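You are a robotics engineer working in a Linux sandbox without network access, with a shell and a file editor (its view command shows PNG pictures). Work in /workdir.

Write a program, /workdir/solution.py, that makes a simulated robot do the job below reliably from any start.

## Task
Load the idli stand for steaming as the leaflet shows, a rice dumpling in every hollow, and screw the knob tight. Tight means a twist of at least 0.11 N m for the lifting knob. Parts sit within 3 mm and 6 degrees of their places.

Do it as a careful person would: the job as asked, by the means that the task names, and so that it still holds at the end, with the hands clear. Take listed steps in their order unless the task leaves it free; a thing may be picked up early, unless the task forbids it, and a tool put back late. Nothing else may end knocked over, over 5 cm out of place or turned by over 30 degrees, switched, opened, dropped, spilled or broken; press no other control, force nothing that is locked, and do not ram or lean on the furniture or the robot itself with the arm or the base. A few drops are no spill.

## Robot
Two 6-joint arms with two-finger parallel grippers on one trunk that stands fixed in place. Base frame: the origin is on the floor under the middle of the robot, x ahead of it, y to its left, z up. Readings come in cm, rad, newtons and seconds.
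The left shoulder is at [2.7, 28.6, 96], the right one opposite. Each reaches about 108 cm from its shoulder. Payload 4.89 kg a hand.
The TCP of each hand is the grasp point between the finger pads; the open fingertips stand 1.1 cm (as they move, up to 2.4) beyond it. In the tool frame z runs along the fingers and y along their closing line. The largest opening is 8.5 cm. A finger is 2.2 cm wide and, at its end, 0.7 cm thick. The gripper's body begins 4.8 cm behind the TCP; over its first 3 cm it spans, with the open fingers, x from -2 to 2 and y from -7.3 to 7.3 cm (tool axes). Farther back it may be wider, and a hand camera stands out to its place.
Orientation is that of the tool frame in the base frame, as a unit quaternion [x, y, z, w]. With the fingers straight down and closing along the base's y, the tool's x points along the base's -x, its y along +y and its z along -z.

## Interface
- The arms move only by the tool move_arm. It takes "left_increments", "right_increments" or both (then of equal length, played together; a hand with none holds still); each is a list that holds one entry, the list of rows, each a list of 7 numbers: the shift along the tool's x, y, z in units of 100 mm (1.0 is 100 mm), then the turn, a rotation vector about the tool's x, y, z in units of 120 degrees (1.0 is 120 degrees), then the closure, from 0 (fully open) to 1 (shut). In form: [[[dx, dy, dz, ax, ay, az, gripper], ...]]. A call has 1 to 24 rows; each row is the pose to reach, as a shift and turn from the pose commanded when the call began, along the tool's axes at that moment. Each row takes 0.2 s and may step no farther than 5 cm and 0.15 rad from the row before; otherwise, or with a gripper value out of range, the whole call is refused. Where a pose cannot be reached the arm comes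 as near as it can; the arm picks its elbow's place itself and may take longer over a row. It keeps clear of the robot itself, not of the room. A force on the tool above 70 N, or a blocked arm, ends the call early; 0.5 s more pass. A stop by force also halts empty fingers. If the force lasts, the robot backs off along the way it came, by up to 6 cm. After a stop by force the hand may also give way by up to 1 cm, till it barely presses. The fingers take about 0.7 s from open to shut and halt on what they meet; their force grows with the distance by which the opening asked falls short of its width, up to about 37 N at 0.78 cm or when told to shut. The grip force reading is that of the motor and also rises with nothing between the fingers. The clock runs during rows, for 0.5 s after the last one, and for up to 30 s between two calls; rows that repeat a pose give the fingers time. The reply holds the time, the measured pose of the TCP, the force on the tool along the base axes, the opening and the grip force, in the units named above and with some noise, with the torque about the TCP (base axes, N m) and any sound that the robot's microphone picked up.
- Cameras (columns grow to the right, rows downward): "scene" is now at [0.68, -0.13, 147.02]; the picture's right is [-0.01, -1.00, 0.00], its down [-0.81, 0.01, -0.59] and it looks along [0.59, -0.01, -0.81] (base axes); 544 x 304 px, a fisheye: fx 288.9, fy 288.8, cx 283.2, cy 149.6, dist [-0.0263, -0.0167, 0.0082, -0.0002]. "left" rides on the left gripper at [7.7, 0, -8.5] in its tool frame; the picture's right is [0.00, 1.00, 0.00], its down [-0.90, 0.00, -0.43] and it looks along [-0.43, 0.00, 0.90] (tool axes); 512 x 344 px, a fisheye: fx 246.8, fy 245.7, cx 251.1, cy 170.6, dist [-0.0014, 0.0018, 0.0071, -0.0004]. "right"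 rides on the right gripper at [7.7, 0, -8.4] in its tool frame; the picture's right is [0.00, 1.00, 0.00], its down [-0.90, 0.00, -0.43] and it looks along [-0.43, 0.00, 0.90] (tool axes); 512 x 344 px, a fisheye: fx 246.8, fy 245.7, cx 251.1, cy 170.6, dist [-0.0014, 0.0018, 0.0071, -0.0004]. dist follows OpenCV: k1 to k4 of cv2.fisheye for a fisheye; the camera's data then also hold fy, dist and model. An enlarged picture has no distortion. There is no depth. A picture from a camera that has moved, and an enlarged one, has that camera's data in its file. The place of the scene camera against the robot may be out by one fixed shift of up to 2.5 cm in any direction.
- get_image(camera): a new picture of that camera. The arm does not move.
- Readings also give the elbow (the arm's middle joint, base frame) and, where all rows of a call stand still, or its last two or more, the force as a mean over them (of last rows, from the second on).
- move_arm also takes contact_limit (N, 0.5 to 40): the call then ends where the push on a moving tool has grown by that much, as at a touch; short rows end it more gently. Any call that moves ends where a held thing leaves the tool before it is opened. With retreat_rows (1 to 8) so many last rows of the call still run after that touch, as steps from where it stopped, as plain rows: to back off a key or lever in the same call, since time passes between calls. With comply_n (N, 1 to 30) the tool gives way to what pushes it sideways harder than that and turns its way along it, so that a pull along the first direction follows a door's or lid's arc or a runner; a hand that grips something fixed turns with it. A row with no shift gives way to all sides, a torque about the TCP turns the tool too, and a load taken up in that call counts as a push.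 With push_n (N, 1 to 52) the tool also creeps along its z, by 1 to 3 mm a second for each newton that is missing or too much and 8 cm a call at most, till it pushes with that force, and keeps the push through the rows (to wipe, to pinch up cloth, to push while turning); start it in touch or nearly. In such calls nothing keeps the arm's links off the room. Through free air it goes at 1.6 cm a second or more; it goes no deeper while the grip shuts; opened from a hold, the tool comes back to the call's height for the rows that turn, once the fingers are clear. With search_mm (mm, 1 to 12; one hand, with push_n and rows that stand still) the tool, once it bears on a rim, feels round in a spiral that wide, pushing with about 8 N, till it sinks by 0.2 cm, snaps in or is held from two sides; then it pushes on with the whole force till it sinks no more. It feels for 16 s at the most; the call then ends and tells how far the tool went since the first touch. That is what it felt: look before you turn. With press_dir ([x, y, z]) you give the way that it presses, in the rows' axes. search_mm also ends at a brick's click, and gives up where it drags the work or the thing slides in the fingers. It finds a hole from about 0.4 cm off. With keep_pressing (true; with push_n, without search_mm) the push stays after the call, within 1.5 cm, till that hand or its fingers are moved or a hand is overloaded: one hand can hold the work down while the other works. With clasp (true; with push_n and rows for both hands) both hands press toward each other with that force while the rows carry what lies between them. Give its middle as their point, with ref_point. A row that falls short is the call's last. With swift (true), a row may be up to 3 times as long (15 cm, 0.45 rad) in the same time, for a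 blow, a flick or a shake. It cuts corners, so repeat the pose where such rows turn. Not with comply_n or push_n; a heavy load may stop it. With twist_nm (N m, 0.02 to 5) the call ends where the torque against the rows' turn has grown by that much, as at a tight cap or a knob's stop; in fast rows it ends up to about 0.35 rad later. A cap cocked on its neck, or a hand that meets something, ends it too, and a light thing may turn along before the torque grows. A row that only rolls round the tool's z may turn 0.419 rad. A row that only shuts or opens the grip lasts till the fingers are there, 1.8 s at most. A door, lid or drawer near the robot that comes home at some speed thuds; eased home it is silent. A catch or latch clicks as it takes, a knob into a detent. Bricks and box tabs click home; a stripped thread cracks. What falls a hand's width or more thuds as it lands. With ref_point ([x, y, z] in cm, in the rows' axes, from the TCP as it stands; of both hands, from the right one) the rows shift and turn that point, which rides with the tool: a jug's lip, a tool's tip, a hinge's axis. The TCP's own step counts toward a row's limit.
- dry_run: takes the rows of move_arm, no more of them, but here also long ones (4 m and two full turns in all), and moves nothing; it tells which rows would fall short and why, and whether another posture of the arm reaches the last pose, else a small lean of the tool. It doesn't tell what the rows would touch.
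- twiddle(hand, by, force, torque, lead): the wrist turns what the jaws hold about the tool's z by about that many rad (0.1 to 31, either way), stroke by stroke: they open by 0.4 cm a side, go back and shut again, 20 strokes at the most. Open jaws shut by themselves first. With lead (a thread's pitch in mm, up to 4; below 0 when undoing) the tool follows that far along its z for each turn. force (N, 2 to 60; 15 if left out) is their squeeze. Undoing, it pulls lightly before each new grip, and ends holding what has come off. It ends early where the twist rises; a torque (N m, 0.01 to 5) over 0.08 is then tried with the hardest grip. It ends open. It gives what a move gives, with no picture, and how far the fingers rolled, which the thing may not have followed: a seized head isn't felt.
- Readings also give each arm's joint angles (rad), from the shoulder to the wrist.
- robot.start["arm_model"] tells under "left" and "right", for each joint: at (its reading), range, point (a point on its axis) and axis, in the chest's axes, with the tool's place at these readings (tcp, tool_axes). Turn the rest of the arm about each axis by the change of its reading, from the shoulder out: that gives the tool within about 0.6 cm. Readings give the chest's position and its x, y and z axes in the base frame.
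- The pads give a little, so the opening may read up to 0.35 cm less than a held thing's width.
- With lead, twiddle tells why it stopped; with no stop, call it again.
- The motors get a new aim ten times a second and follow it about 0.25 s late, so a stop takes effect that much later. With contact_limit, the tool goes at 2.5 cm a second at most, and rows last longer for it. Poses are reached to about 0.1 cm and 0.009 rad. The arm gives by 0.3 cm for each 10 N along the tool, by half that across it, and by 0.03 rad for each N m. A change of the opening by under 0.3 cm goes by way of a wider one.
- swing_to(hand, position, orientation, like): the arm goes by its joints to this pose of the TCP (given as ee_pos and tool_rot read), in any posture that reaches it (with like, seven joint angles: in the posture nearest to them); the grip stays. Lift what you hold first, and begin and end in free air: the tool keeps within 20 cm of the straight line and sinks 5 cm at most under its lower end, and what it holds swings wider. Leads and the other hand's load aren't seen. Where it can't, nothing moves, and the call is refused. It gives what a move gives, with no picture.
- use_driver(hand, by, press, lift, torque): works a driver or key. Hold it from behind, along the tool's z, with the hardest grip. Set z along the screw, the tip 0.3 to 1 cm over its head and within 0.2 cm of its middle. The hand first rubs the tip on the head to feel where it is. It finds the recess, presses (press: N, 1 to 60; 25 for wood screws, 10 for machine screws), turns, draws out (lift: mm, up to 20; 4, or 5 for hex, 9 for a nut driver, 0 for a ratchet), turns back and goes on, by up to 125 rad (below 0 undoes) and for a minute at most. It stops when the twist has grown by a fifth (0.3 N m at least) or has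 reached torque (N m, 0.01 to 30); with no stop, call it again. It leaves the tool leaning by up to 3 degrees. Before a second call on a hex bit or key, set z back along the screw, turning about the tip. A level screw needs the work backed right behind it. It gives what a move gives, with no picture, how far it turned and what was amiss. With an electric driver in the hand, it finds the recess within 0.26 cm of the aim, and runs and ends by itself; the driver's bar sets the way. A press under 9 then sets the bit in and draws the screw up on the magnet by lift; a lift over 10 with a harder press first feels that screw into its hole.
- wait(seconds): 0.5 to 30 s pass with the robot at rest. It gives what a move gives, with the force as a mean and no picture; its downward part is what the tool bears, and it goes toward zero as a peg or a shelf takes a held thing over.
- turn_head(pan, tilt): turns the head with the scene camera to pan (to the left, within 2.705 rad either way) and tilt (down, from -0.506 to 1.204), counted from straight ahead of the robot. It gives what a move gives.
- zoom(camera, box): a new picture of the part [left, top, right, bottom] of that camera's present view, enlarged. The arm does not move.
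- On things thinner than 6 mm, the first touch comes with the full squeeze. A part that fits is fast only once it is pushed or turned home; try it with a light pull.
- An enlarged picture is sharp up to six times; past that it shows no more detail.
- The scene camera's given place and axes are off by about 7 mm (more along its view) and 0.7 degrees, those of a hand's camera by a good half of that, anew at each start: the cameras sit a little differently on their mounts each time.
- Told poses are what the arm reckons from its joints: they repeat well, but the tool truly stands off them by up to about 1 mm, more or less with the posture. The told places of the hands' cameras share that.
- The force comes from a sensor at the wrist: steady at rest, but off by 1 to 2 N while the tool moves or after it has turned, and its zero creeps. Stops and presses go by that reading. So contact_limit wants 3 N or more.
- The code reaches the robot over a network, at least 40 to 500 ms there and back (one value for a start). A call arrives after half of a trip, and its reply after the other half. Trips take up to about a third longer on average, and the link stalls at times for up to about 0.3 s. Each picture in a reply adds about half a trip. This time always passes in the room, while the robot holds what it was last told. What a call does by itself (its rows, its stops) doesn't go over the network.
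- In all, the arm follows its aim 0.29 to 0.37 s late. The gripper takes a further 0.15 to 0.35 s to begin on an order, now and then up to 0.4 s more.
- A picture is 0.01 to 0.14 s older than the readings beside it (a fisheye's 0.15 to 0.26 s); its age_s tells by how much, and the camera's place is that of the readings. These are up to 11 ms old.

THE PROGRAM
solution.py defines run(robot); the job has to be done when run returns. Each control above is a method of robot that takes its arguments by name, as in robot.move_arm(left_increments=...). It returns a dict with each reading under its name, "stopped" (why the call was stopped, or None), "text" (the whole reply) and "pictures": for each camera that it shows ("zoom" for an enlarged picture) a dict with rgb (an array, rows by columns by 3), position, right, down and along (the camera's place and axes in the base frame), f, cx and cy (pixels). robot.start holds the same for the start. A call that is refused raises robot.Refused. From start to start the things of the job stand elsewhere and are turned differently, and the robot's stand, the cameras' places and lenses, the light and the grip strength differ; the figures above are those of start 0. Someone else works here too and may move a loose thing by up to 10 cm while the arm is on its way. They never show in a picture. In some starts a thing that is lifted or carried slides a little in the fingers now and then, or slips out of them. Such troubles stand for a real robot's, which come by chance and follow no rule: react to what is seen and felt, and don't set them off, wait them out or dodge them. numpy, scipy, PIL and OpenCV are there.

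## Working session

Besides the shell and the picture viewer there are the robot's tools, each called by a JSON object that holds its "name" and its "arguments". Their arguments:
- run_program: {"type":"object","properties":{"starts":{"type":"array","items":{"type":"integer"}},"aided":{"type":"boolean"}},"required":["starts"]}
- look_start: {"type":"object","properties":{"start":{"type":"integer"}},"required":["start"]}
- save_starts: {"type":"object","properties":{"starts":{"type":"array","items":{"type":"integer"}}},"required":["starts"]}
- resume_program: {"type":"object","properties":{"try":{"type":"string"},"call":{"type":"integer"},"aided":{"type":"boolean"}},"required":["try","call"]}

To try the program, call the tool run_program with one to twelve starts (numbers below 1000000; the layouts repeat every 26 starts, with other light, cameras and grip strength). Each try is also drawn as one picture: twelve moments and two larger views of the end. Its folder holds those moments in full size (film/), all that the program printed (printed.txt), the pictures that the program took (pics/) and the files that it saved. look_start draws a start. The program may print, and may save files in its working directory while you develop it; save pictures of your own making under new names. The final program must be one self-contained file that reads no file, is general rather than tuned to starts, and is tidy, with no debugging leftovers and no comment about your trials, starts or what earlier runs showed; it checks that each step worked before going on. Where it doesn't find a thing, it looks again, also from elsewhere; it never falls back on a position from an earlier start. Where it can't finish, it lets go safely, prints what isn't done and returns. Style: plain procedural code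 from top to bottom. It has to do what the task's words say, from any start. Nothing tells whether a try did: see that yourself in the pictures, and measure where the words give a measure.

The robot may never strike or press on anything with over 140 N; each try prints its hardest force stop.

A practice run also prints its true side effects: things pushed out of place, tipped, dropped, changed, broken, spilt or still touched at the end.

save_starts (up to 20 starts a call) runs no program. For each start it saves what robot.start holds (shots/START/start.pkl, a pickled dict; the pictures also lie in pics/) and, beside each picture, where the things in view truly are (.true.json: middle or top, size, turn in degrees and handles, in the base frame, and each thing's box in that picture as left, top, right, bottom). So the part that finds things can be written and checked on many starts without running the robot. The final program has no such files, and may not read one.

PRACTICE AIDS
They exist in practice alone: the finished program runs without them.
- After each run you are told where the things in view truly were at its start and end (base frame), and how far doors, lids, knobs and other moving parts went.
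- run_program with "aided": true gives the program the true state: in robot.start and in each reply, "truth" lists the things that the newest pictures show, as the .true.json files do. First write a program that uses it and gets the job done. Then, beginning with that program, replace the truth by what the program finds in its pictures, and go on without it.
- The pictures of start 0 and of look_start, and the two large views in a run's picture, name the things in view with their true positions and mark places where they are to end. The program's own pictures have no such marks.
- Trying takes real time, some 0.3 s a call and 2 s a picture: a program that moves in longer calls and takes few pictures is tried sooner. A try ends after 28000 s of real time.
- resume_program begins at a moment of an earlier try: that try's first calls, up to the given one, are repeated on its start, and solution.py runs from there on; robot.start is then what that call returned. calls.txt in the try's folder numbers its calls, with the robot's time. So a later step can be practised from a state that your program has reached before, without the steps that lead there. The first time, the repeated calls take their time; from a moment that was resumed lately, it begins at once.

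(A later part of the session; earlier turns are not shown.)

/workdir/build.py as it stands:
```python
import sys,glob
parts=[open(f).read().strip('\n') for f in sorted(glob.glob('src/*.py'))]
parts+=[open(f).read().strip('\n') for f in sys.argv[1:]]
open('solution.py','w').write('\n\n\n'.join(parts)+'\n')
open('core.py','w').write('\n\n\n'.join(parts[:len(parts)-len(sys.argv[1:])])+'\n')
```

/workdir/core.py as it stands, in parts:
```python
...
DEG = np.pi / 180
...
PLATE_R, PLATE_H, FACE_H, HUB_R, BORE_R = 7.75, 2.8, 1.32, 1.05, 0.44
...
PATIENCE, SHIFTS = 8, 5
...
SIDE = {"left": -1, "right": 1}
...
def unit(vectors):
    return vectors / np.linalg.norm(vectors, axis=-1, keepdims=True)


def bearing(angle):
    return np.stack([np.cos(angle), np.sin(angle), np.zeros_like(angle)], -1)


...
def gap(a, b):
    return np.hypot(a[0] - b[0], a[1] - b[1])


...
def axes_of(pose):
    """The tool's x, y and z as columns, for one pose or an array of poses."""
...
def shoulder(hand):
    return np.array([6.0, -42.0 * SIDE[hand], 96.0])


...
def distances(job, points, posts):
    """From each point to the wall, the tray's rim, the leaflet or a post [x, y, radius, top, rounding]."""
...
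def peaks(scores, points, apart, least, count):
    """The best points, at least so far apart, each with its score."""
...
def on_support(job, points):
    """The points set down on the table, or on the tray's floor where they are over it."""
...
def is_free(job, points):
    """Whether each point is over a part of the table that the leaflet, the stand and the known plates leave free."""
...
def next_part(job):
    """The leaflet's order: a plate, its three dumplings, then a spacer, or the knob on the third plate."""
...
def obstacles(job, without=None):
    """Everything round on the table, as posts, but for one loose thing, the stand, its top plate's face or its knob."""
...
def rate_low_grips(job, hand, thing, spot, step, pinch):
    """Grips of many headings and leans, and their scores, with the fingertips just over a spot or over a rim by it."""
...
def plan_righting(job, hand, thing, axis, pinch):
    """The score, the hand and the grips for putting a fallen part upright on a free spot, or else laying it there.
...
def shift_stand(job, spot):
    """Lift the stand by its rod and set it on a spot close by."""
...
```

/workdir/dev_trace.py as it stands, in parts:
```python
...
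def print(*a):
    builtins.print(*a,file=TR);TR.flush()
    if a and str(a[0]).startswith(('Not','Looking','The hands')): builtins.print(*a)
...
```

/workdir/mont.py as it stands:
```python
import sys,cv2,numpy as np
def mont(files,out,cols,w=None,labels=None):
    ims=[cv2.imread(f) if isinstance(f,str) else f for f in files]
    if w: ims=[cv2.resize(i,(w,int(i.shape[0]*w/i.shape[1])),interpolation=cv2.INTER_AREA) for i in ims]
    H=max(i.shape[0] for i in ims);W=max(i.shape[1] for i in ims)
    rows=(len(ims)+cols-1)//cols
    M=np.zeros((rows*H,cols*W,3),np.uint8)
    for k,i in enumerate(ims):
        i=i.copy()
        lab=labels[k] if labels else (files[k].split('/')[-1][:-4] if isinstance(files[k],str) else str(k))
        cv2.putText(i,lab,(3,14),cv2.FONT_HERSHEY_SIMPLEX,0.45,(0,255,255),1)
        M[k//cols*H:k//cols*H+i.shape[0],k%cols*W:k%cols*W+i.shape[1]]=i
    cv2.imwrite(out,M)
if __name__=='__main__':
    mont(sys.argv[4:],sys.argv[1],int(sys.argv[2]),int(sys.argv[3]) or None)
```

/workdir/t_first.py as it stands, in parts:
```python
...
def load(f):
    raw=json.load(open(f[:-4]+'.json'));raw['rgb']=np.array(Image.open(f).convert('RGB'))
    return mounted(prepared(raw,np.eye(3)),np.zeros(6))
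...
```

```bash
cd /workdir && for s in 81 72 79; do echo == $s; grep -nE "PLACE|TEST|TRUE|shift_stand|stand_up|Looking|take_hold .* spacer|SOUND| send .*(left the|slid|leaves|lost)" runs/041_start$s/trace.txt | cut -c1-170 | head -48; done
```

```text
== 81
14:   TRUE ([87.9, -56.7, 74.9], 0, 17.0) est [ 87.95 -56.65  74.  ] [0. 0. 1.]
15:  95.8 #55 take_hold right spacer [86.4 -56.1 76.60 h-18 l45] -> None
20:   TRUE ([66.0, -12.0, 75.0], 90, 105.0) est [ 66.  -11.9  74. ] [0.98 0.21 0.  ]
22:PLACE out [ 79.97 -35.8   74.  ] stand [ 78.32 -16.3   74.  ]
23: 133.5 #74 take_hold right spacer [65.9 -11.4 77.96 h102 l5] -> None
31:PLACE knob [ 87.44 -19.89  74.  ]
32:TEST BEGINS
86:Looking again, as the spacer is not where it was seen.
109:   TRUE ([79.8, -35.9, 75.0], 90, 66.0) est [ 79.8  -35.85  74.  ] [-0.91  0.41  0.  ]
114: 400.4 #210 take_hold right spacer [80.0 -35.4 77.96 h66 l5] -> None
122:   TRUE ([69.1, -71.3, 75.0], 90, -75.0) est [ 69.16 -71.26  74.  ] [0.95 0.31 0.  ]
125: 435.8 #229 take_hold right spacer [68.9 -70.5 76.74 h-72 l20] -> None
133:   TRUE ([66.0, 2.8, 75.0], 90, 75.0) est [66.    2.85 74.  ] [-0.95  0.31  0.  ]
136: 478.6 #249 take_hold left spacer [64.5 3.4 76.60 h-18 l45] -> None
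137:Looking again, as the spacer slipped out of the fingers.
160:   TRUE ([78.3, -60.7, 74.9], 0, 31.0) est [ 78.25 -60.65  74.  ] [0. 0. 1.]
161: 538.4 #284 stand_up [ 78.25 -60.65  74.  ] -> True
165: 551.1 #290 take_hold right spacer [78.1 -60.4 76.84 h-53 l27] -> None
222:Looking again, as no spacer was found where a hand can take it.
240:Looking again, as no spacer was found where a hand can take it.
258:Looking again, as no spacer was found where a hand can take it.
276:Looking again, as no spacer was found where a hand can take it.
294:Looking again, as no spacer was found where a hand can take it.
312:Looking again, as no spacer was found where a hand can take it.
330:Looking again, as no spacer was found where a hand can take it.
== 72
19:  81.1 #47 shift_stand [86. -8. 74.] -> None
27:   TRUE ([97.3, -4.9, 74.9], 0, -84.0) est [97.45 -4.8  74.  ] [0. 0. 1.]
28: 138.0 #72 take_hold left spacer [96.0 -4.3 76.67 h-18 l40] -> None
33:   TRUE ([66.0, 11.0, 75.0], 90, -150.0) est [66.15 11.   74.  ] [ 0.5  -0.87  0.  ]
35:PLACE out [ 79.72 -31.03  74.  ] stand [86.07 -8.01 74.  ]
36: 182.4 #93 take_hold right spacer [66.6 11.2 77.96 h30 l5] -> None
44:PLACE knob [95.54 -5.18 74.  ]
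45:TEST BEGINS
99:Looking again, as the spacer is not where it was seen.
122:   TRUE ([79.7, -31.2, 75.0], 90, -113.0) est [ 79.8 -31.1  74. ] [-0.91  0.41  0.  ]
127: 448.9 #228 take_hold right spacer [80.0 -30.7 77.96 h66 l5] -> None
135:   TRUE ([66.1, -65.4, 75.0], 90, 106.0) est [ 66.16 -65.21  74.  ] [0.98 0.21 0.  ]
138: 485.6 #247 take_hold right spacer [66.0 -64.4 76.74 h-78 l20] -> None
146:   TRUE ([71.0, -61.0, 75.0], 90, 104.0) est [ 71.1 -61.   74. ] [0.98 0.21 0.  ]
149: 517.4 #266 take_hold right spacer [71.0 -60.6 76.66 h-78 l10] -> None
157:   TRUE ([66.2, -65.2, 75.0], 90, 105.0) est [ 66.25 -65.15  74.  ] [0.98 0.21 0.  ]
160: 548.4 #285 take_hold right spacer [66.1 -64.4 76.74 h-78 l20] -> None
161:Looking again, as the spacer slipped out of the fingers.
184:   TRUE ([68.6, -61.9, 75.0], 90, -166.0) est [ 68.7  -61.85  74.  ] [-0.21  0.98  0.  ]
187: 617.4 #324 take_hold right spacer [68.4 -60.4 76.67 h-78 l40] -> None
195:   TRUE ([66.0, -10.0, 74.9], 0, -127.0) est [ 66.15 -10.    74.  ] [0. 0. 1.]
196: 641.9 #338 stand_up [ 66.15 -10.    74.  ] -> True
202:   TRUE ([89.7, -43.9, 74.9], 0, -99.0) est [ 89.8 -43.7  74. ] [0. 0. 1.]
203: 655.9 #347 stand_up [ 89.8 -43.7  74. ] -> True
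207: 668.7 #353 take_hold right spacer [65.8 -10.0 76.84 h17 l27] -> None
261: 812.0 #425 take_hold right spacer [89.5 -43.7 76.84 h-10 l27] -> None
312:Looking again, as no knob was found where a hand can take it.
334:   TRUE ([95.5, -5.2, 75.7], 0, -98.0) est [95.4 -5.4 74. ] None
335: 985.5 #522 stand_up [95.4 -5.4 74. ] -> False
336:Looking again, as no knob was found where a hand can take it.
358:   TRUE ([95.5, -5.2, 75.7], 0, -98.0) est [95.4 -5.1 74. ] None
359:1034.5 #554 stand_up [95.4 -5.1 74. ] -> False
364:   TRUE ([95.5, -5.2, 75.7], 0, -98.0) est [ 59.1 -68.1  74. ] None
365:1046.1 #563 stand_up [ 59.1 -68.1  74. ] -> False
369:Looking again, as the knob is not where it was seen.
391:   TRUE ([95.5, -5.2, 75.7], 0, -98.0) est [95.4 -5.4 74. ] None
392:1101.7 #598 stand_up [95.4 -5.4 74. ] -> False
397:   TRUE ([95.5, -5.2, 75.7], 0, -98.0) est [ 59.1 -68.1  74. ] None
398:1112.8 #607 stand_up [ 59.1 -68.1  74. ] -> False
403:   TRUE ([95.5, -5.2, 75.7], 0, -98.0) est [101.4   5.1  74. ] None
404:1127.8 #617 stand_up [101.4   5.1  74. ] -> False
408:Looking again, as the knob is not where it was seen.
430:   TRUE ([95.5, -5.2, 75.7], 0, -98.0) est [95.4 -5.4 74. ] None
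431:1192.1 #654 stand_up [95.4 -5.4 74. ] -> False
436:   TRUE ([95.5, -5.2, 75.7], 0, -98.0) est [101.4   5.1  74. ] None
437:1207.8 #664 stand_up [101.4   5.1  74. ] -> False
442:   TRUE ([95.5, -5.2, 75.7], 0, -98.0) est [ 59.1 -68.4  74. ] None
443:1224.2 #674 stand_up [ 59.1 -68.4  74. ] -> False
== 79
19:  82.0 #47 shift_stand [ 86.5 -10.   74. ] -> None
27:   TRUE ([106.5, -47.0, 74.9], 0, 129.0) est [106.55 -46.8   74.  ] [0. 0. 1.]
28: 130.4 #71 take_hold right spacer [105.1 -46.5 76.67 h-12 l40] -> None
33:   TRUE ([66.0, -15.3, 75.0], 90, 75.0) est [ 66. -15.  74.] [-0.95  0.31  0.  ]
35:PLACE out [ 65.69 -50.64  74.  ] stand [86.32 -9.73 74.  ]
36: 165.1 #90 take_hold right spacer [66.2 -14.5 77.96 h72 l5] -> None
41:   TRUE ([61.5, -59.4, 74.9], 0, 158.0) est [ 61.6  -59.25  74.  ] [0. 0. 1.]
42: 204.3 #109 take_hold right spacer [60.2 -58.4 76.60 h-30 l45] -> None
47:   TRUE ([65.9, -15.0, 75.0], 90, -90.0) est [ 65.85 -14.75  74.  ] [-1.  0.  0.]
49:PLACE stand [ 78.27 -12.92  74.  ] stand [86.32 -9.73 74.  ]
50: 239.8 #128 take_hold right spacer [65.8 -14.3 77.96 h90 l5] -> None
53:TEST BEGINS
109:Looking again, as the spacer is not where it was seen.
132:   TRUE ([65.4, -50.7, 75.0], 90, 19.0) est [ 65.55 -50.45  74.  ] [-0.41  0.91  0.  ]
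137: 488.6 #254 take_hold right spacer [65.2 -50.6 78.11 h24 l25] -> None
145:   TRUE ([65.9, -64.3, 75.0], 90, -77.0) est [ 65.93 -64.02  74.  ] [0.98 0.21 0.  ]
148: 525.2 #273 take_hold right spacer [67.5 -63.7 76.60 h12 l-45] -> None
156:   TRUE ([65.9, -12.0, 74.9], 180, -142.0) est [ 66.05 -11.75  74.  ] [0. 0. 1.]
157: 548.3 #287 stand_up [ 66.05 -11.75  74.  ] -> True
163:   TRUE ([78.0, -12.9, 75.0], 90, -167.0) est [ 78.  -12.7  74. ] [-0.31  0.95  0.  ]
177: 590.9 #310 shift_stand [ 88.5 -14.5  74. ] -> None
183:   TRUE ([78.0, -12.9, 75.0], 90, -167.0) est [ 78.15 -12.7   74.  ] [-0.21  0.98  0.  ]
186: 617.4 #324 take_hold right spacer [77.8 -10.9 76.42 h102 l-55] -> None
194:   TRUE ([76.2, -45.1, 75.3], 180, 143.0) est [ 76.25 -44.85  74.4 ] [0. 0. 1.]
195: 642.5 #339 stand_up [ 76.25 -44.85  74.4 ] -> True
199: 655.0 #345 take_hold right spacer [65.7 -11.9 76.84 h15 l27] -> None
200: 658.7 #347 send right -> stopped in row 9 (right hand): the held thing left the tool; the commanded pose is now the measured one
201:Looking again, as the spacer slipped out of the fingers.
224:   TRUE ([69.7, -3.5, 75.0], 90, -113.0) est [69.6  -3.25 74.  ] [-0.91  0.41  0.  ]
227: 728.2 #386 take_hold left spacer [68.1 -2.6 76.60 h-24 l45] -> None
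235:   TRUE ([66.0, 3.0, 74.9], 0, -52.0) est [66.    3.15 74.  ] [0. 0. 1.]
236: 753.7 #400 stand_up [66.    3.15 74.  ] -> True
242:   TRUE ([76.2, -45.1, 75.3], 180, 143.0) est [ 76.3  -44.85  74.4 ] [0. 0. 1.]
243: 770.7 #410 stand_up [ 76.3  -44.85  74.4 ] -> True
247: 784.3 #416 take_hold right spacer [65.8 3.0 76.84 h27 l27] -> None
301: 928.2 #489 take_hold right spacer [76.0 -44.9 77.24 h-13 l27] -> None
```

```bash
cd /workdir && cat logs.py t_show.py; python3 - <<'EOF'
import pickle
for s in (72,75):
    L=pickle.load(open('runs/041_start%d/log.pkl'%s,'rb'))
    print(s,' '.join('%d:%s'%(e['n'],e['tag'][:3]) for e in L if e['job']['plates']==3)[:1500])
EOF
```

```text
import pickle,glob,os,json,numpy as np
from PIL import Image
import core
from core import *
def entries(d):
    L=pickle.load(open(d+'/log.pkl','rb'))
    F=[f for f in sorted(glob.glob(d+'/pics/*.png')) if not os.path.basename(f).startswith('000')]
    assert len(F)==len(L),(d,len(F),len(L))
    for e,f in zip(L,F):
        e['file']=f;e['job']['now']=e['now']
    return L
def pic_of(e,mount=None):
    j=e['job'];h=e['cam']
    raw=dict(e['pic'],rgb=np.array(Image.open(e['file']).convert('RGB')))
    p=mounted(prepared(raw,tool_axes(j,h)),j['mount'][h] if mount is None else mount)
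    return toned(p,j['table'][h]) if h in j['table'] else p
def foot(e):
    s=[t for t in e['truth'] if t['name']=='stand foot'];return s[0] if s else None
def on_stand(e,kind):
    s=foot(e)
    return sorted([t for t in e['truth'] if kind in t['name'] and s and gap(t['centre'],s['centre'])<(1 if kind!='dumpling' else 6)],key=lambda t:t['centre'][2])
def surveys(L):
    cur=[]
    for e in L:
        if e['tag']=='close_pictures':
            cur.append(e)
            if len(cur)==8: yield cur;cur=[]
        else: cur=[]
def survey_pics(g):
    pics=[]
    for e in g:
        p=pic_of(e);p['rgb'][FINGERS_ROW:]=p['colour'][FINGERS_ROW:]=np.nan;pics.append(toned(p,e['job']['table'][e['cam']]))
    return pics
import sys
from logs import *
from mont import mont
d=sys.argv[1];ns=[int(a) for a in sys.argv[2:]]
L={e['n']:e for e in entries(d)}
ims=[]
for n in ns:
    e=L[n];im=cv2.imread(e['file']);cv2.putText(im,'%d %s'%(n,e['tag']),(5,18),0,.6,(0,255,0),1);ims.append(im)
mont(ims,'/tmp/show.png',3,512)
72 452:fet 458:fil 463:fil 466:fet 472:fil 477:fil 480:fet 486:fil 491:fil 493:ins 495:ins 497:clo 499:clo 501:clo 503:clo 506:clo 508:clo 510:clo 512:clo 515:exa 516:exa 518:exa 519:exa 521:exa 522:exa 525:ins 527:ins 529:clo 531:clo 533:clo 535:clo 538:clo 540:clo 542:clo 544:clo 547:exa 548:exa 550:exa 551:exa 553:exa 554:exa 556:exa 557:exa 559:exa 560:exa 562:exa 563:exa 566:fet 569:ins 571:ins 573:clo 575:clo 577:clo 579:clo 582:clo 584:clo 586:clo 588:clo 591:exa 592:exa 594:exa 595:exa 597:exa 598:exa 600:exa 601:exa 603:exa 604:exa 606:exa 607:exa 610:exa 611:exa 613:exa 614:exa 616:exa 617:exa 621:fet 625:ins 627:ins 629:clo 631:clo 633:clo 635:clo 638:clo 640:clo 642:clo 644:clo 647:exa 648:exa 650:exa 651:exa 653:exa 654:exa 657:exa 658:exa 660:exa 661:exa 663:exa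 664:exa 667:exa 668:exa 670:exa 671:exa 673:exa 674:exa 677:fet 680:ins 682:ins 684:clo 686:clo 688:clo 690:clo 693:clo 695:clo 697:clo 699:clo 702:exa 703:exa 705:exa 706:exa 708:exa 709:exa 711:exa 712:exa 714:exa 715:exa 717:exa 718:exa 721:fet 724:ins 726:ins 728:clo 730:clo 732:clo 734:clo 737:clo 739:clo 741:clo 743:clo 746:exa 747:exa 749:exa 750:exa 752:exa 753:exa 755:exa 756:exa 758:exa 759:exa 761:exa 762:exa 765:exa 766:exa 768:exa 769:exa 771:exa 772:exa 775:fet 778:ins 780:ins 782:clo 784:clo 786:clo 788:clo 791:clo 793:clo 795:clo 797:clo 800:exa 801:exa 803:exa 804:exa 806:exa 807:exa 810:exa 811:exa 813:exa 814:exa 816:exa 817:exa
75 376:tur 380:fet 386:fil 391:fil 394:fet 400:fil 405:fil 408:fet 414:fil 419:fil 421:ins 423:ins 425:clo 427:clo 429:clo 431:clo 434:clo 436:clo 438:clo 440:clo 443:exa 444:exa 446:exa 447:exa 449:exa 450:exa 453:ins 455:ins 457:clo 459:clo 461:clo 463:clo 466:clo 468:clo 470:clo 472:clo 475:exa 476:exa 478:exa 479:exa 481:exa 482:exa 485:exa 486:exa 488:exa 489:exa 491:exa 492:exa 495:ins 497:ins 499:clo 501:clo 503:clo 505:clo 508:clo 510:clo 512:clo 514:clo 517:exa 518:exa 520:exa 521:exa 523:exa 524:exa 527:exa 528:exa 530:exa 531:exa 533:exa 534:exa 537:ins 539:ins 541:clo 543:clo 545:clo 547:clo 550:clo 552:clo 554:clo 556:clo 559:exa 560:exa 562:exa 563:exa 565:exa 566:exa 569:exa 570:exa 572:exa 573:exa 575:exa 576:exa 579:exa 580:exa 582:exa 583:exa 585:exa 586:exa 590:fet 593:ins 595:ins 597:clo 599:clo 601:clo 603:clo 606:clo 608:clo 610:clo 612:clo 615:exa 616:exa 618:exa 619:exa 621:exa 622:exa 625:exa 626:exa 628:exa 629:exa 631:exa 632:exa 635:ins 637:ins 639:clo 641:clo 643:clo 645:clo 648:clo 650:clo 652:clo 654:clo 657:exa 658:exa 660:exa 661:exa 663:exa 664:exa 667:exa 668:exa 670:exa 671:exa 673:exa 674:exa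 677:exa 678:exa 680:exa 681:exa 683:exa 684:exa 688:ins 690:ins 692:clo 694:clo 696:clo 698:clo 701:clo 703:clo 705:clo 707:clo 710:exa 711:exa 713:exa 714:exa 716:exa 717:exa 720:exa 721:exa 723:exa 724:exa 726:exa 727:exa 730:exa 731:exa 733:exa 734:exa 736:exa 737:exa
```

```bash
cd /workdir && grep -nE "PLACE|TEST|TRUE|shift_stand|Looking" runs/041_start75/trace.txt | cut -c1-150 | sed -n 1,36p; sed -n 110,137p runs/041_start81/trace.txt | grep -E "plan_r|lower|take_hold|send" | cut -c1-170; for s in 76 77 78 80; do echo == $s;  grep -E "PLACE|TRUE|shift_stand|Looking" runs/041_start$s/trace.txt | cut -c1-150 | tail -n +4; done
```

```text
19:  91.7 #47 shift_stand [ 88.5 -14.5  74. ] -> None
27:   TRUE ([103.0, -46.5, 74.9], 0, 45.0) est [102.95 -46.5   74.  ] [0. 0. 1.]
33:   TRUE ([74.0, -43.0, 75.4], 90, 75.0) est [ 73.85 -43.    74.4 ] [-0.98  0.21  0.  ]
35:PLACE in [ 77.17 -50.13  74.  ] stand [ 88.7 -14.6  74. ]
44:PLACE knob [95.27 -7.33 74.  ]
45:TEST BEGINS
158:Looking again, as the spacer is not where it was seen.
181:   TRUE ([77.2, -50.3, 75.4], 90, -108.0) est [ 77.25 -50.4   74.4 ] [ 0.95 -0.31  0.  ]
194:   TRUE ([65.8, -60.4, 75.0], 90, -75.0) est [ 65.78 -60.42  74.  ] [0.98 0.21 0.  ]
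205:   TRUE ([66.1, -15.1, 74.9], 180, -53.0) est [ 66.   -15.15  74.  ] [0. 0. 1.]
268:Looking again, as no knob was found where a hand can take it.
291:   TRUE ([95.4, -7.3, 75.7], 0, -68.0) est [95.1 -7.5 74. ] None
293:Looking again, as no knob was found where a hand can take it.
316:   TRUE ([95.4, -7.3, 75.7], 0, -68.0) est [95.1 -7.5 74. ] None
322:   TRUE ([95.4, -7.3, 75.7], 0, -68.0) est [103.8   6.   74. ] None
324:Looking again, as no knob was found where a hand can take it.
347:   TRUE ([95.4, -7.3, 75.7], 0, -68.0) est [95.1 -7.5 74. ] None
353:   TRUE ([95.4, -7.3, 75.7], 0, -68.0) est [103.8   6.   74. ] None
355:Looking again, as no knob was found where a hand can take it.
378:   TRUE ([95.4, -7.3, 75.7], 0, -68.0) est [95.1 -7.5 74. ] None
384:   TRUE ([95.4, -7.3, 75.7], 0, -68.0) est [103.8   6.   74. ] None
390:   TRUE ([95.4, -7.3, 75.7], 0, -68.0) est [ 65.1 -33.   74. ] None
395:Looking again, as the knob is not where it was seen.
418:   TRUE ([95.4, -7.3, 75.7], 0, -68.0) est [95.1 -7.5 74. ] None
424:   TRUE ([95.4, -7.3, 75.7], 0, -68.0) est [103.8   6.   74. ] None
426:Looking again, as no knob was found where a hand can take it.
449:   TRUE ([95.4, -7.3, 75.7], 0, -68.0) est [95.1 -7.5 74. ] None
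455:   TRUE ([95.4, -7.3, 75.7], 0, -68.0) est [103.8   6.   74. ] None
462:   TRUE ([95.4, -7.3, 75.7], 0, -68.0) est [ 96.6 -13.8  74. ] None
464:Looking again, as no knob was found where a hand can take it.
487:   TRUE ([95.4, -7.3, 75.7], 0, -68.0) est [95.1 -7.5 74. ] None
493:   TRUE ([95.4, -7.3, 75.7], 0, -68.0) est [103.8   6.   74. ] None
500:   TRUE ([95.4, -7.3, 75.7], 0, -68.0) est [ 96.6 -13.8  74. ] None
   plan_righting 1.21 right [80.6 -34.1 76.42 h66 l-55] [68.8 -70.2 76.74 h-75 l20]
   plan_righting 4.05 right [80.0 -35.4 77.96 h66 l5] [69.0 -70.9 78.10 h-75 l20]
   plan_righting -45.71 left [81.3 -36.5 76.60 h-24 l-45] [73.4 9.4 76.60 h-15 l45]
   plan_righting -44.65 left [79.6 -36.3 77.96 h-114 l5] [66.1 1.5 77.96 h-75 l5]
 400.4 #210 take_hold right spacer [80.0 -35.4 77.96 h66 l5] -> None
 410.9 #213 send right -> stopped in row 9 (right hand): contact
 410.9 #213 lower [69.0 -70.9 78.10 h-75 l20] 3 -> -0.04
   plan_righting 1.62 right [68.9 -70.5 76.74 h-72 l20] [66.0 3.0 76.50 h75 l0]
   plan_righting -45.87 left [70.7 -70.8 76.60 h18 l-45] [73.4 9.4 76.60 h-15 l45]
 435.8 #229 take_hold right spacer [68.9 -70.5 76.74 h-72 l20] -> None
 446.1 #232 send right -> stopped in row 8 (right hand): contact
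 446.1 #232 lower [66.0 3.0 76.50 h75 l0] 3 -> 0.47
   plan_righting 2.87 right [67.4 2.4 76.67 h-18 l-40] [71.3 -47.5 76.92 h-15 l50]
   plan_righting 2.96 left [64.5 3.4 76.60 h-18 l45] [67.6 10.6 76.60 h-15 l-45]
 478.6 #249 take_hold left spacer [64.5 3.4 76.60 h-18 l45] -> None
== 76
PLACE knob [ 88.3  -14.07  74.  ]
Looking again, as the spacer is not where it was seen.
   TRUE ([67.3, -45.5, 75.4], 90, -82.0) est [ 67.5 -45.5  74.4] [0.98 0.21 0.  ]
   TRUE ([65.9, -56.9, 75.0], 90, -75.0) est [ 66.17 -56.99  74.  ] [0.95 0.31 0.  ]
   TRUE ([72.2, -40.1, 75.3], 180, -127.0) est [ 72.25 -40.25  74.4 ] [0. 0. 1.]
Looking again, as no knob was found where a hand can take it.
   TRUE ([88.2, -14.0, 75.7], 0, 132.0) est [ 88.4 -14.1  74. ] [0. 0. 1.]
 894.0 #437 shift_stand [78. -5. 74.] -> None
   TRUE ([88.2, -14.0, 75.7], 0, 132.0) est [ 88.35 -14.    74.  ] [0. 0. 1.]
== 77
PLACE knob [ 84.17 -16.16  74.  ]
Looking again, as the fingers did not get hold of the plate.
Looking again, as the spacer is not where it was seen.
   TRUE ([70.8, -48.3, 75.0], 90, -60.0) est [ 70.75 -48.15  74.  ] [-0.87 -0.5   0.  ]
   TRUE ([66.1, -57.2, 75.0], 90, -75.0) est [ 65.92 -56.89  74.  ] [0.98 0.21 0.  ]
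   TRUE ([66.1, 0.2, 75.0], 90, 75.0) est [65.9  0.4 74. ] [-0.95  0.31  0.  ]
   TRUE ([66.0, 11.0, 74.9], 180, 98.0) est [65.85 11.   74.  ] [0. 0. 1.]
== 78
   TRUE ([82.8, -26.2, 74.9], 0, 144.0) est [ 82.7  -26.05  74.  ] [0. 0. 1.]
   TRUE ([66.0, -61.0, 75.0], 90, 105.0) est [ 66. -61.  74.] [-0.98 -0.21  0.  ]
PLACE stand [ 76.52 -14.47  74.  ] stand [ 73.7  -21.61  74.  ]
Looking again, as the spacer is not where it was seen.
   TRUE ([78.3, -34.5, 75.4], 90, -45.0) est [ 78.35 -34.4   74.4 ] [-0.74 -0.67  0.  ]
   TRUE ([66.1, -61.0, 75.0], 90, -75.0) est [ 66.08 -60.92  74.  ] [0.98 0.21 0.  ]
   TRUE ([75.1, -67.0, 74.9], 0, -98.0) est [ 75.15 -66.9   74.  ] [0. 0. 1.]
   TRUE ([76.5, -14.5, 75.0], 90, 136.0) est [ 76.65 -14.25  74.  ] [-0.41  0.91  0.  ]
 653.9 #299 shift_stand [ 68.5 -23.5  74. ] -> None
   TRUE ([76.5, -14.5, 75.0], 90, 136.0) est [ 76.55 -14.35  74.  ] [0.67 0.74 0.  ]
   TRUE ([66.2, -7.1, 74.9], 0, -97.0) est [66.15 -7.   74.  ] [0. 0. 1.]
== 80
   TRUE ([90.6, -11.7, 74.9], 0, 59.0) est [ 90.65 -11.6   74.  ] [0. 0. 1.]
   TRUE ([65.8, -16.3, 75.0], 90, 90.0) est [ 65.75 -16.    74.  ] [1. 0. 0.]
PLACE stand [ 69.78 -13.33  74.  ] stand [76.97 -7.99 74.  ]
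Looking again, as the spacer is not where it was seen.
   TRUE ([80.4, -26.0, 75.0], 90, 9.0) est [ 80.4 -25.8  74. ] [-0.21  0.98  0.  ]
   TRUE ([65.8, 3.5, 75.0], 90, 73.0) est [65.93  3.57 74.  ] [ 0.95 -0.31  0.  ]
   TRUE None est [66.15 11.   74.  ] [0. 0. 1.]
   TRUE None est [ 69.6 -13.   74. ] [-0.41 -0.91  0.  ]
 560.3 #294 shift_stand [81.5 -6.  74. ] -> None
   TRUE None est [ 69.6 -13.   74. ] [-0.41 -0.91  0.  ]
   TRUE None est [ 74.25 -37.85  74.4 ] [0. 0. 1.]
```

```bash
cd /workdir && python3 t_show.py runs/041_start75 425 427 429 434 436 438 443 446 449
```

```text
(no output)
```

View /tmp/show.png

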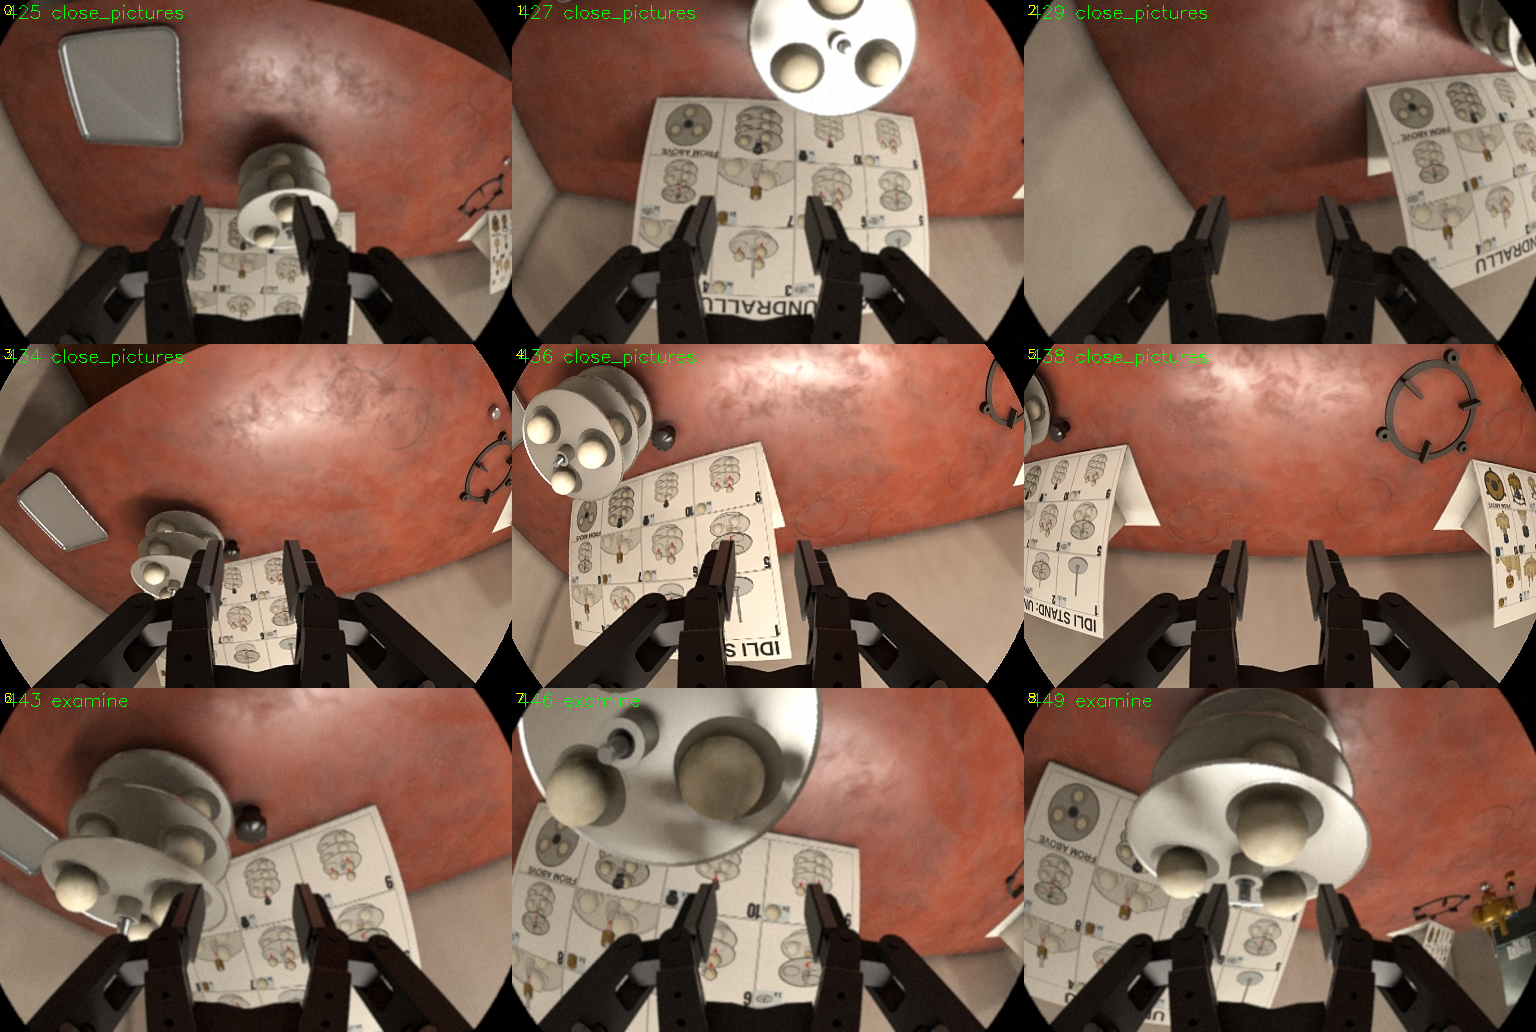

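```bash
cd /workdir && cp core.py /tmp/core_28a.py && cat > /tmp/rep.py <<'EOF'
import glob,os
os.chdir('/workdir')
def rep(a,b):
    f=[f for f in sorted(glob.glob('src/*.py')) if a in open(f).read()]
    assert len(f)==1,(a,f)
    s=open(f[0]).read();assert s.count(a)==1,a
    open(f[0],'w').write(s.replace(a,b))
EOF
cat > /tmp/edit28b.py <<'EOF'
import sys; sys.path.insert(0,'/tmp')
from rep import rep
rep('''def stand_spot(job, shunned=None):''','''def crowding(spots, base):
    """How far a part lies within the zone that the loaded stand would overhang or hide at each spot."""
    ahead, aside = base[0] - spots[..., 0], base[1] - spots[..., 1]
    return PLATE_R + 3.5 - np.hypot(ahead - np.clip(ahead, 0, 6), aside)


def stand_spot(job, shunned=None):''')
rep('''        cost += 8 * np.maximum(PLATE_R + 6 - gap(spots.T, shunned), 0)''','''        cost += 8 * np.maximum(crowding(spots, shunned) + 2.5, 0)''')
rep('''        if axis is not None and gap(thing["base"], job["stand"]) < PLATE_R + 2.5 and job["shifts"] < SHIFTS:
            shift_stand(job, stand_spot(job, thing["base"]))
            continue
        if axis is None or axis[2] > 0.9:
            return axis is not None
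''','''        if axis is not None and axis[2] > 0.9:
            return True
        if make_room(job, thing):
            continue
        if axis is None:
            return False
''')
rep('''def choose(job, kind, target, yaw):
    """The two grips, the hand and the thing for the next part; things near the stand go first."""''','''def make_room(job, thing):
    """Move the stand away from a part that it overhangs or hides. Tells whether there was need to."""
    needed = crowding(job["stand"], thing["base"]) > 0 and job["shifts"] < SHIFTS
    if needed:
        shift_stand(job, stand_spot(job, thing["base"]))
    return needed


def choose(job, kind, target, yaw):
    """The score, the two grips, the hand and the thing for the next part; things near the stand go first."""''')
rep('''    best = max(plans, key=lambda plan: plan[0] / (1 + 8 * plan[-1]["doubt"]), default=[0])
    if best[0] <= 0:
        raise RuntimeError(f"no {kind} was found where a hand can take it")
    return best[1:]
''','''    if not plans:
        raise RuntimeError(f"no {kind} was found")
    return max(plans, key=lambda plan: max(plan[0], 0) / (1 + 8 * plan[-1]["doubt"]))
''')
rep('''        pick, put, hand, thing = choose(job, kind, target, yaw)
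''','''        score, pick, put, hand, thing = choose(job, kind, target, yaw)
        if score <= 0:
            make_room(job, thing)
            raise RuntimeError(f"no hand could get at the {kind}")
''')
rep('''    spots = on_support(job, spots[(x > 65) & (x < 90) & (y < 12) & (gap((x, y), thing["base"]) > 6)])
    merits = np.minimum(distances(job, spots, obstacles(job, thing)), 8) - 0.15 * gap(spots.T, shoulder(hand))
    rated = [rate_low_grips(job, hand, thing, spot, 15 * DEG, pinch) for spot, _ in peaks(merits + 30, spots, 9, 0, 3)]
    puts, there = map(np.concatenate, zip(*rated))
''','''    spots = on_support(job, spots[(x > 65) & (y > job["wall"] + 22) & (y < 12) & (gap((x, y), thing["base"]) > 6)])
    merits = np.minimum(distances(job, spots, obstacles(job, thing)), 8) - 0.15 * gap(spots.T, shoulder(hand))
    rated = [rate_low_grips(job, hand, thing, spot, 15 * DEG, pinch) for spot, _ in peaks(merits + 30, spots, 6, 0, 6)]
    puts, there = map(np.concatenate, zip(*rated))
    there += 0.03 * np.minimum(puts[:, 0] - 73, 0)
''')
EOF
python3 /tmp/edit28b.py && python3 build.py && python3 lint.py | tail -1
cat > t_rightsim.py <<'EOF'
import sys,glob,pickle,time,importlib.util,numpy as np
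spec=importlib.util.spec_from_file_location('m',sys.argv[1]);m=importlib.util.module_from_spec(spec);spec.loader.exec_module(m)
globals().update({k:v for k,v in vars(m).items() if not k.startswith('__')})
J=[]
for d in sorted(glob.glob('runs/034_*')+glob.glob('runs/041_*')+glob.glob('runs/02[23]_*')):
    L=pickle.load(open(d+'/log.pkl','rb'));seen=set()
    for e in L:
        j=e['job']
        if e['tag']=='fetch' and len(j['filled'])==3 and j['plates']>j['spacers'] and j['plates'] not in seen and j.get('leaflet') is not None and len(j['leaflet'])==5 and j['tray'] is not None and len(j['tray'])==5:
            seen.add(j['plates']);J.append((d[5:],j))
def one(i):
    d,j=J[i%len(J)];j=pickle.loads(pickle.dumps(j));rng=np.random.default_rng(i);kind=next_part(j)
    C=[t for t in j['things'] if t['kind']==kind]
    if not C: return None
    th=C[0]
    for _ in range(500):
        b=on_support(j,th['base']+[*rng.normal(size=2)*9,0])
        if is_free(j,b) and b[0]>61 and distances(j,b+[0,0,1],obstacles(j,th))>(1.15 if kind=='spacer' else 1.9) and min(gap(b,shoulder(h)) for h in SIDE)<103 and gap(b,j['stand'])>13.5: break
    th['base']=b;t=90 if kind=='spacer' else rng.choice([73,90,180]);axis=np.sin(t*DEG)*bearing(np.array(rng.uniform(0,6.28)))+[0,0,np.cos(t*DEG)]
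    s='%s %s%d (%.0f %.0f)'%(d,kind[0],t,*b[:2]);xs=[]
    for n in range(1,6):
        hemmed=kind=='spacer' and distances(j,th['base']+[0,0,1],obstacles(j,th))<2.8
        sc,h,a,p=max((plan_righting(j,h,th,axis,pin) for h in SIDE for pin in {False,hemmed}),key=lambda p:p[0])
        if sc<-6: return 9,s+' NONE',xs
        axis=axes_of(p)@axes_of(a).T@axis;th['base']=on_support(j,p[:3]+2.3*axes_of(p)[:,2]);xs.append(th['base'][0])
        s+=' | %.1f %s (%.0f %.0f) up %.2f'%(sc,h[0],*th['base'][:2],axis[2])
        if axis[2]>.93 or (kind=='spacer' and axis[2]<-.93): return n,s,xs
        if axis[2]<-.9: axis=np.array([0,0,-1.])
        else: axis=unit(axis*[1,1,0])
    return 8,s,xs
from multiprocessing import Pool
t0=time.time()
with Pool(2) as p: R=[r for r in p.map(one,range(int(sys.argv[2]))) if r]
for n,s,xs in R:
    if n>2+('k180' in s): print(n,s)
print(len(J),np.bincount([r[0] for r in R]),'mean x',np.mean([x for r in R for x in r[2]]),time.time()-t0)
EOF
OMP_NUM_THREADS=1 timeout 280 python3 t_rightsim.py /tmp/core_28a.py 130; OMP_NUM_THREADS=1 timeout 290 python3 t_rightsim.py core.py 130
```

```text
unused set() long [] lines 1511
8 022_start15 s90 (71 45) | 3.6 l (66 1) up 0.00 | 1.7 l (66 -5) up 0.00 | 1.7 l (66 2) up 0.00 | 1.7 l (66 -5) up 0.00 | 1.7 l (66 2) up 0.00
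3 022_start15 k90 (98 -30) | 1.4 r (66 -56) up 0.00 | 1.7 r (66 -10) up 0.00 | 2.9 r (66 -19) up 1.00
3 022_start17 k73 (103 -55) | 1.2 r (66 -61) up 0.04 | 1.7 r (66 -24) up -0.00 | 2.8 r (66 -17) up 1.00
8 022_start19 k180 (83 -5) | 1.4 l (66 11) up -0.00 | 1.6 r (74 -38) up 0.00 | 1.6 r (66 7) up 0.00 | 1.6 r (74 -38) up 0.00 | 1.6 r (66 7) up 0.00
3 022_start20 s90 (77 -54) | 4.1 r (66 -66) up 0.01 | 1.6 r (73 -42) up -0.00 | 2.8 r (66 -14) up 1.00
3 023_start23 k90 (88 -55) | 1.7 r (66 -61) up 0.00 | 1.7 r (66 -24) up 0.00 | 2.7 r (74 -42) up 1.00
8 023_start24 k180 (98 -9) | 0.7 r (66 -56) up -0.00 | 1.6 r (72 -39) up -0.00 | 1.6 r (66 -56) up 0.00 | 1.6 r (72 -39) up 0.00 | 1.6 r (66 -56) up 0.00
3 023_start25 s90 (73 -49) | 3.9 r (66 -58) up 0.00 | 1.6 r (66 -10) up 0.00 | 2.9 l (66 11) up 1.00
8 023_start52 k180 (102 -30) | 1.3 r (66 -61) up -0.00 | 1.6 r (70 -66) up -0.01 | 1.6 r (66 -61) up 0.01 | 1.6 r (70 -66) up -0.01 | 1.6 r (66 -61) up 0.01
3 023_start55 s90 (81 -55) | 4.0 r (66 -73) up 0.00 | 1.6 r (73 -48) up -0.01 | 2.8 r (73 -30) up 1.00
8 034_start66 s90 (102 -35) | 3.9 r (66 -67) up -0.00 | 1.6 r (73 -46) up -0.00 | 1.7 r (66 -66) up 0.00 | 1.7 r (73 -46) up 0.00 | 1.7 r (66 -66) up 0.00
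8 034_start68 k180 (104 -32) | 1.4 r (74 -38) up -0.00 | 1.5 r (66 -19) up 0.00 | 1.5 r (74 -38) up 0.00 | 1.5 r (66 -19) up 0.00 | 1.5 r (74 -38) up 0.00
8 034_start69 k180 (88 -44) | 1.5 r (66 -15) up -0.00 | 1.6 l (66 2) up 0.00 | 1.7 l (66 -5) up 0.00 | 1.7 l (66 2) up 0.00 | 1.7 l (66 -5) up 0.00
9 041_start72 k73 (95 3) NONE
3 041_start75 k90 (85 1) | 1.5 r (66 -61) up 0.00 | 1.7 r (66 -23) up 0.00 | 2.8 r (74 -42) up 1.00
8 041_start76 k90 (88 -23) | 1.5 r (66 -57) up -0.00 | 1.6 r (71 -61) up 0.01 | 1.6 r (66 -57) up 0.00 | 1.6 r (71 -61) up 0.01 | 1.6 r (66 -57) up 0.00
8 041_start79 s90 (62 -21) | 1.8 r (66 -65) up 0.00 | 1.7 r (67 -71) up -0.00 | 1.7 r (66 -65) up 0.00 | 1.7 r (67 -71) up -0.00 | 1.7 r (66 -65) up 0.00
3 022_start14 k90 (93 -59) | 1.6 r (66 -65) up 0.00 | 1.7 r (66 -29) up -0.00 | 2.9 r (73 -46) up 1.00
9 022_start18 k73 (95 -70) NONE
3 022_start20 s90 (94 -45) | 4.0 r (66 -66) up -0.02 | 1.6 r (66 -14) up 0.00 | 2.7 r (66 -65) up -1.00
8 023_start21 s90 (98 -36) | 4.2 r (66 -4) up 0.00 | 1.6 r (66 -14) up 0.00 | 1.6 r (66 -7) up 0.00 | 1.6 r (66 -14) up 0.00 | 1.6 r (66 -7) up 0.00
9 023_start23 s90 (103 -67) NONE
3 023_start25 s90 (64 -49) | 4.1 r (66 -58) up -0.01 | 1.6 r (66 -7) up 0.00 | 2.9 l (66 11) up 1.00
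8 023_start52 k180 (92 -36) | 1.3 r (66 -61) up -0.00 | 1.6 r (70 -66) up -0.01 | 1.6 r (66 -61) up 0.01 | 1.6 r (70 -66) up -0.01 | 1.6 r (66 -61) up 0.01
8 023_start54 k180 (94 -31) | 1.5 r (73 -38) up -0.00 | 1.5 r (66 -56) up 0.00 | 1.6 r (73 -38) up 0.00 | 1.6 r (66 -56) up 0.00 | 1.6 r (73 -38) up 0.00
8 023_start55 s90 (82 -75) | 1.4 r (66 -6) up -0.00 | 1.6 r (66 -72) up 0.00 | 1.6 r (66 -6) up 0.00 | 1.6 r (66 -72) up 0.00 | 1.6 r (66 -6) up 0.00
84 [ 0 70 34 10  0  0  0  0 13  3] mean x 67.75540857847595 62.21591782569885
8 022_start15 s90 (71 45) | 3.5 l (72 4) up 0.00 | 1.6 l (78 11) up 0.00 | 1.6 l (72 4) up 0.00 | 1.6 l (78 11) up 0.00 | 1.6 l (72 4) up 0.00
8 022_start19 k180 (83 -5) | 1.2 r (74 -38) up -0.00 | 1.5 r (84 -13) up 0.00 | 1.6 r (81 -19) up 0.00 | 1.6 r (84 -13) up 0.00 | 1.6 r (81 -19) up 0.00
8 023_start21 k180 (78 -45) | 1.5 r (73 -42) up -0.00 | 1.5 r (72 -9) up 0.00 | 1.5 r (73 -42) up 0.00 | 1.5 r (72 -9) up 0.00 | 1.5 r (73 -42) up 0.00
8 023_start52 k180 (102 -30) | 1.2 r (79 -42) up -0.00 | 1.6 r (72 2) up 0.00 | 1.6 r (72 -25) up 0.00 | 1.6 r (72 2) up 0.00 | 1.6 r (72 -25) up 0.00
3 034_start66 s90 (102 -35) | 3.8 r (73 -47) up -0.00 | 1.5 r (72 -6) up 0.00 | 2.9 r (73 -46) up -1.00
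8 034_start67 k180 (102 -46) | 1.4 r (72 -19) up -0.00 | 1.5 r (78 -38) up 0.00 | 1.5 r (72 -19) up 0.00 | 1.5 r (78 -38) up 0.00 | 1.5 r (72 -19) up 0.00
8 034_start68 k180 (104 -32) | 1.4 r (74 -38) up -0.00 | 1.5 r (72 9) up 0.00 | 1.6 r (86 -19) up 0.00 | 1.6 r (72 9) up 0.00 | 1.6 r (86 -19) up 0.00
8 034_start69 k180 (88 -44) | 1.4 r (74 -42) up -0.00 | 1.5 r (72 -13) up 0.00 | 1.6 r (72 -20) up 0.00 | 1.6 r (72 -13) up 0.00 | 1.6 r (72 -20) up 0.00
9 041_start72 k73 (95 3) NONE
3 041_start79 s90 (62 -21) | 1.7 r (76 -45) up 0.00 | 1.5 r (72 -19) up 0.00 | 2.9 r (76 -45) up 1.00
8 041_start80 k180 (104 -41) | 1.4 r (74 -38) up -0.00 | 1.5 r (72 -19) up 0.00 | 1.5 r (74 -38) up 0.00 | 1.5 r (72 -19) up 0.00 | 1.5 r (74 -38) up 0.00
9 022_start18 k73 (95 -70) NONE
8 022_start20 k180 (100 -59) | 1.5 r (73 -42) up -0.00 | 1.5 r (72 -17) up 0.00 | 1.5 r (72 -24) up 0.00 | 1.5 r (72 -17) up 0.00 | 1.5 r (72 -24) up 0.00
9 023_start23 s90 (103 -67) NONE
8 023_start54 k180 (94 -31) | 1.5 r (73 -38) up -0.00 | 1.5 r (72 7) up 0.00 | 1.6 r (89 -19) up 0.00 | 1.6 r (72 7) up 0.00 | 1.6 r (89 -19) up 0.00
8 023_start55 s90 (82 -75) | 1.4 r (74 -46) up -0.00 | 1.5 r (72 -30) up 0.00 | 1.6 r (74 -46) up 0.00 | 1.5 r (72 -30) up 0.00 | 1.6 r (74 -46) up 0.00
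84 [ 0 70 44  2  0  0  0  0 11  3] mean x 73.8386188901731 112.05321002006531
```

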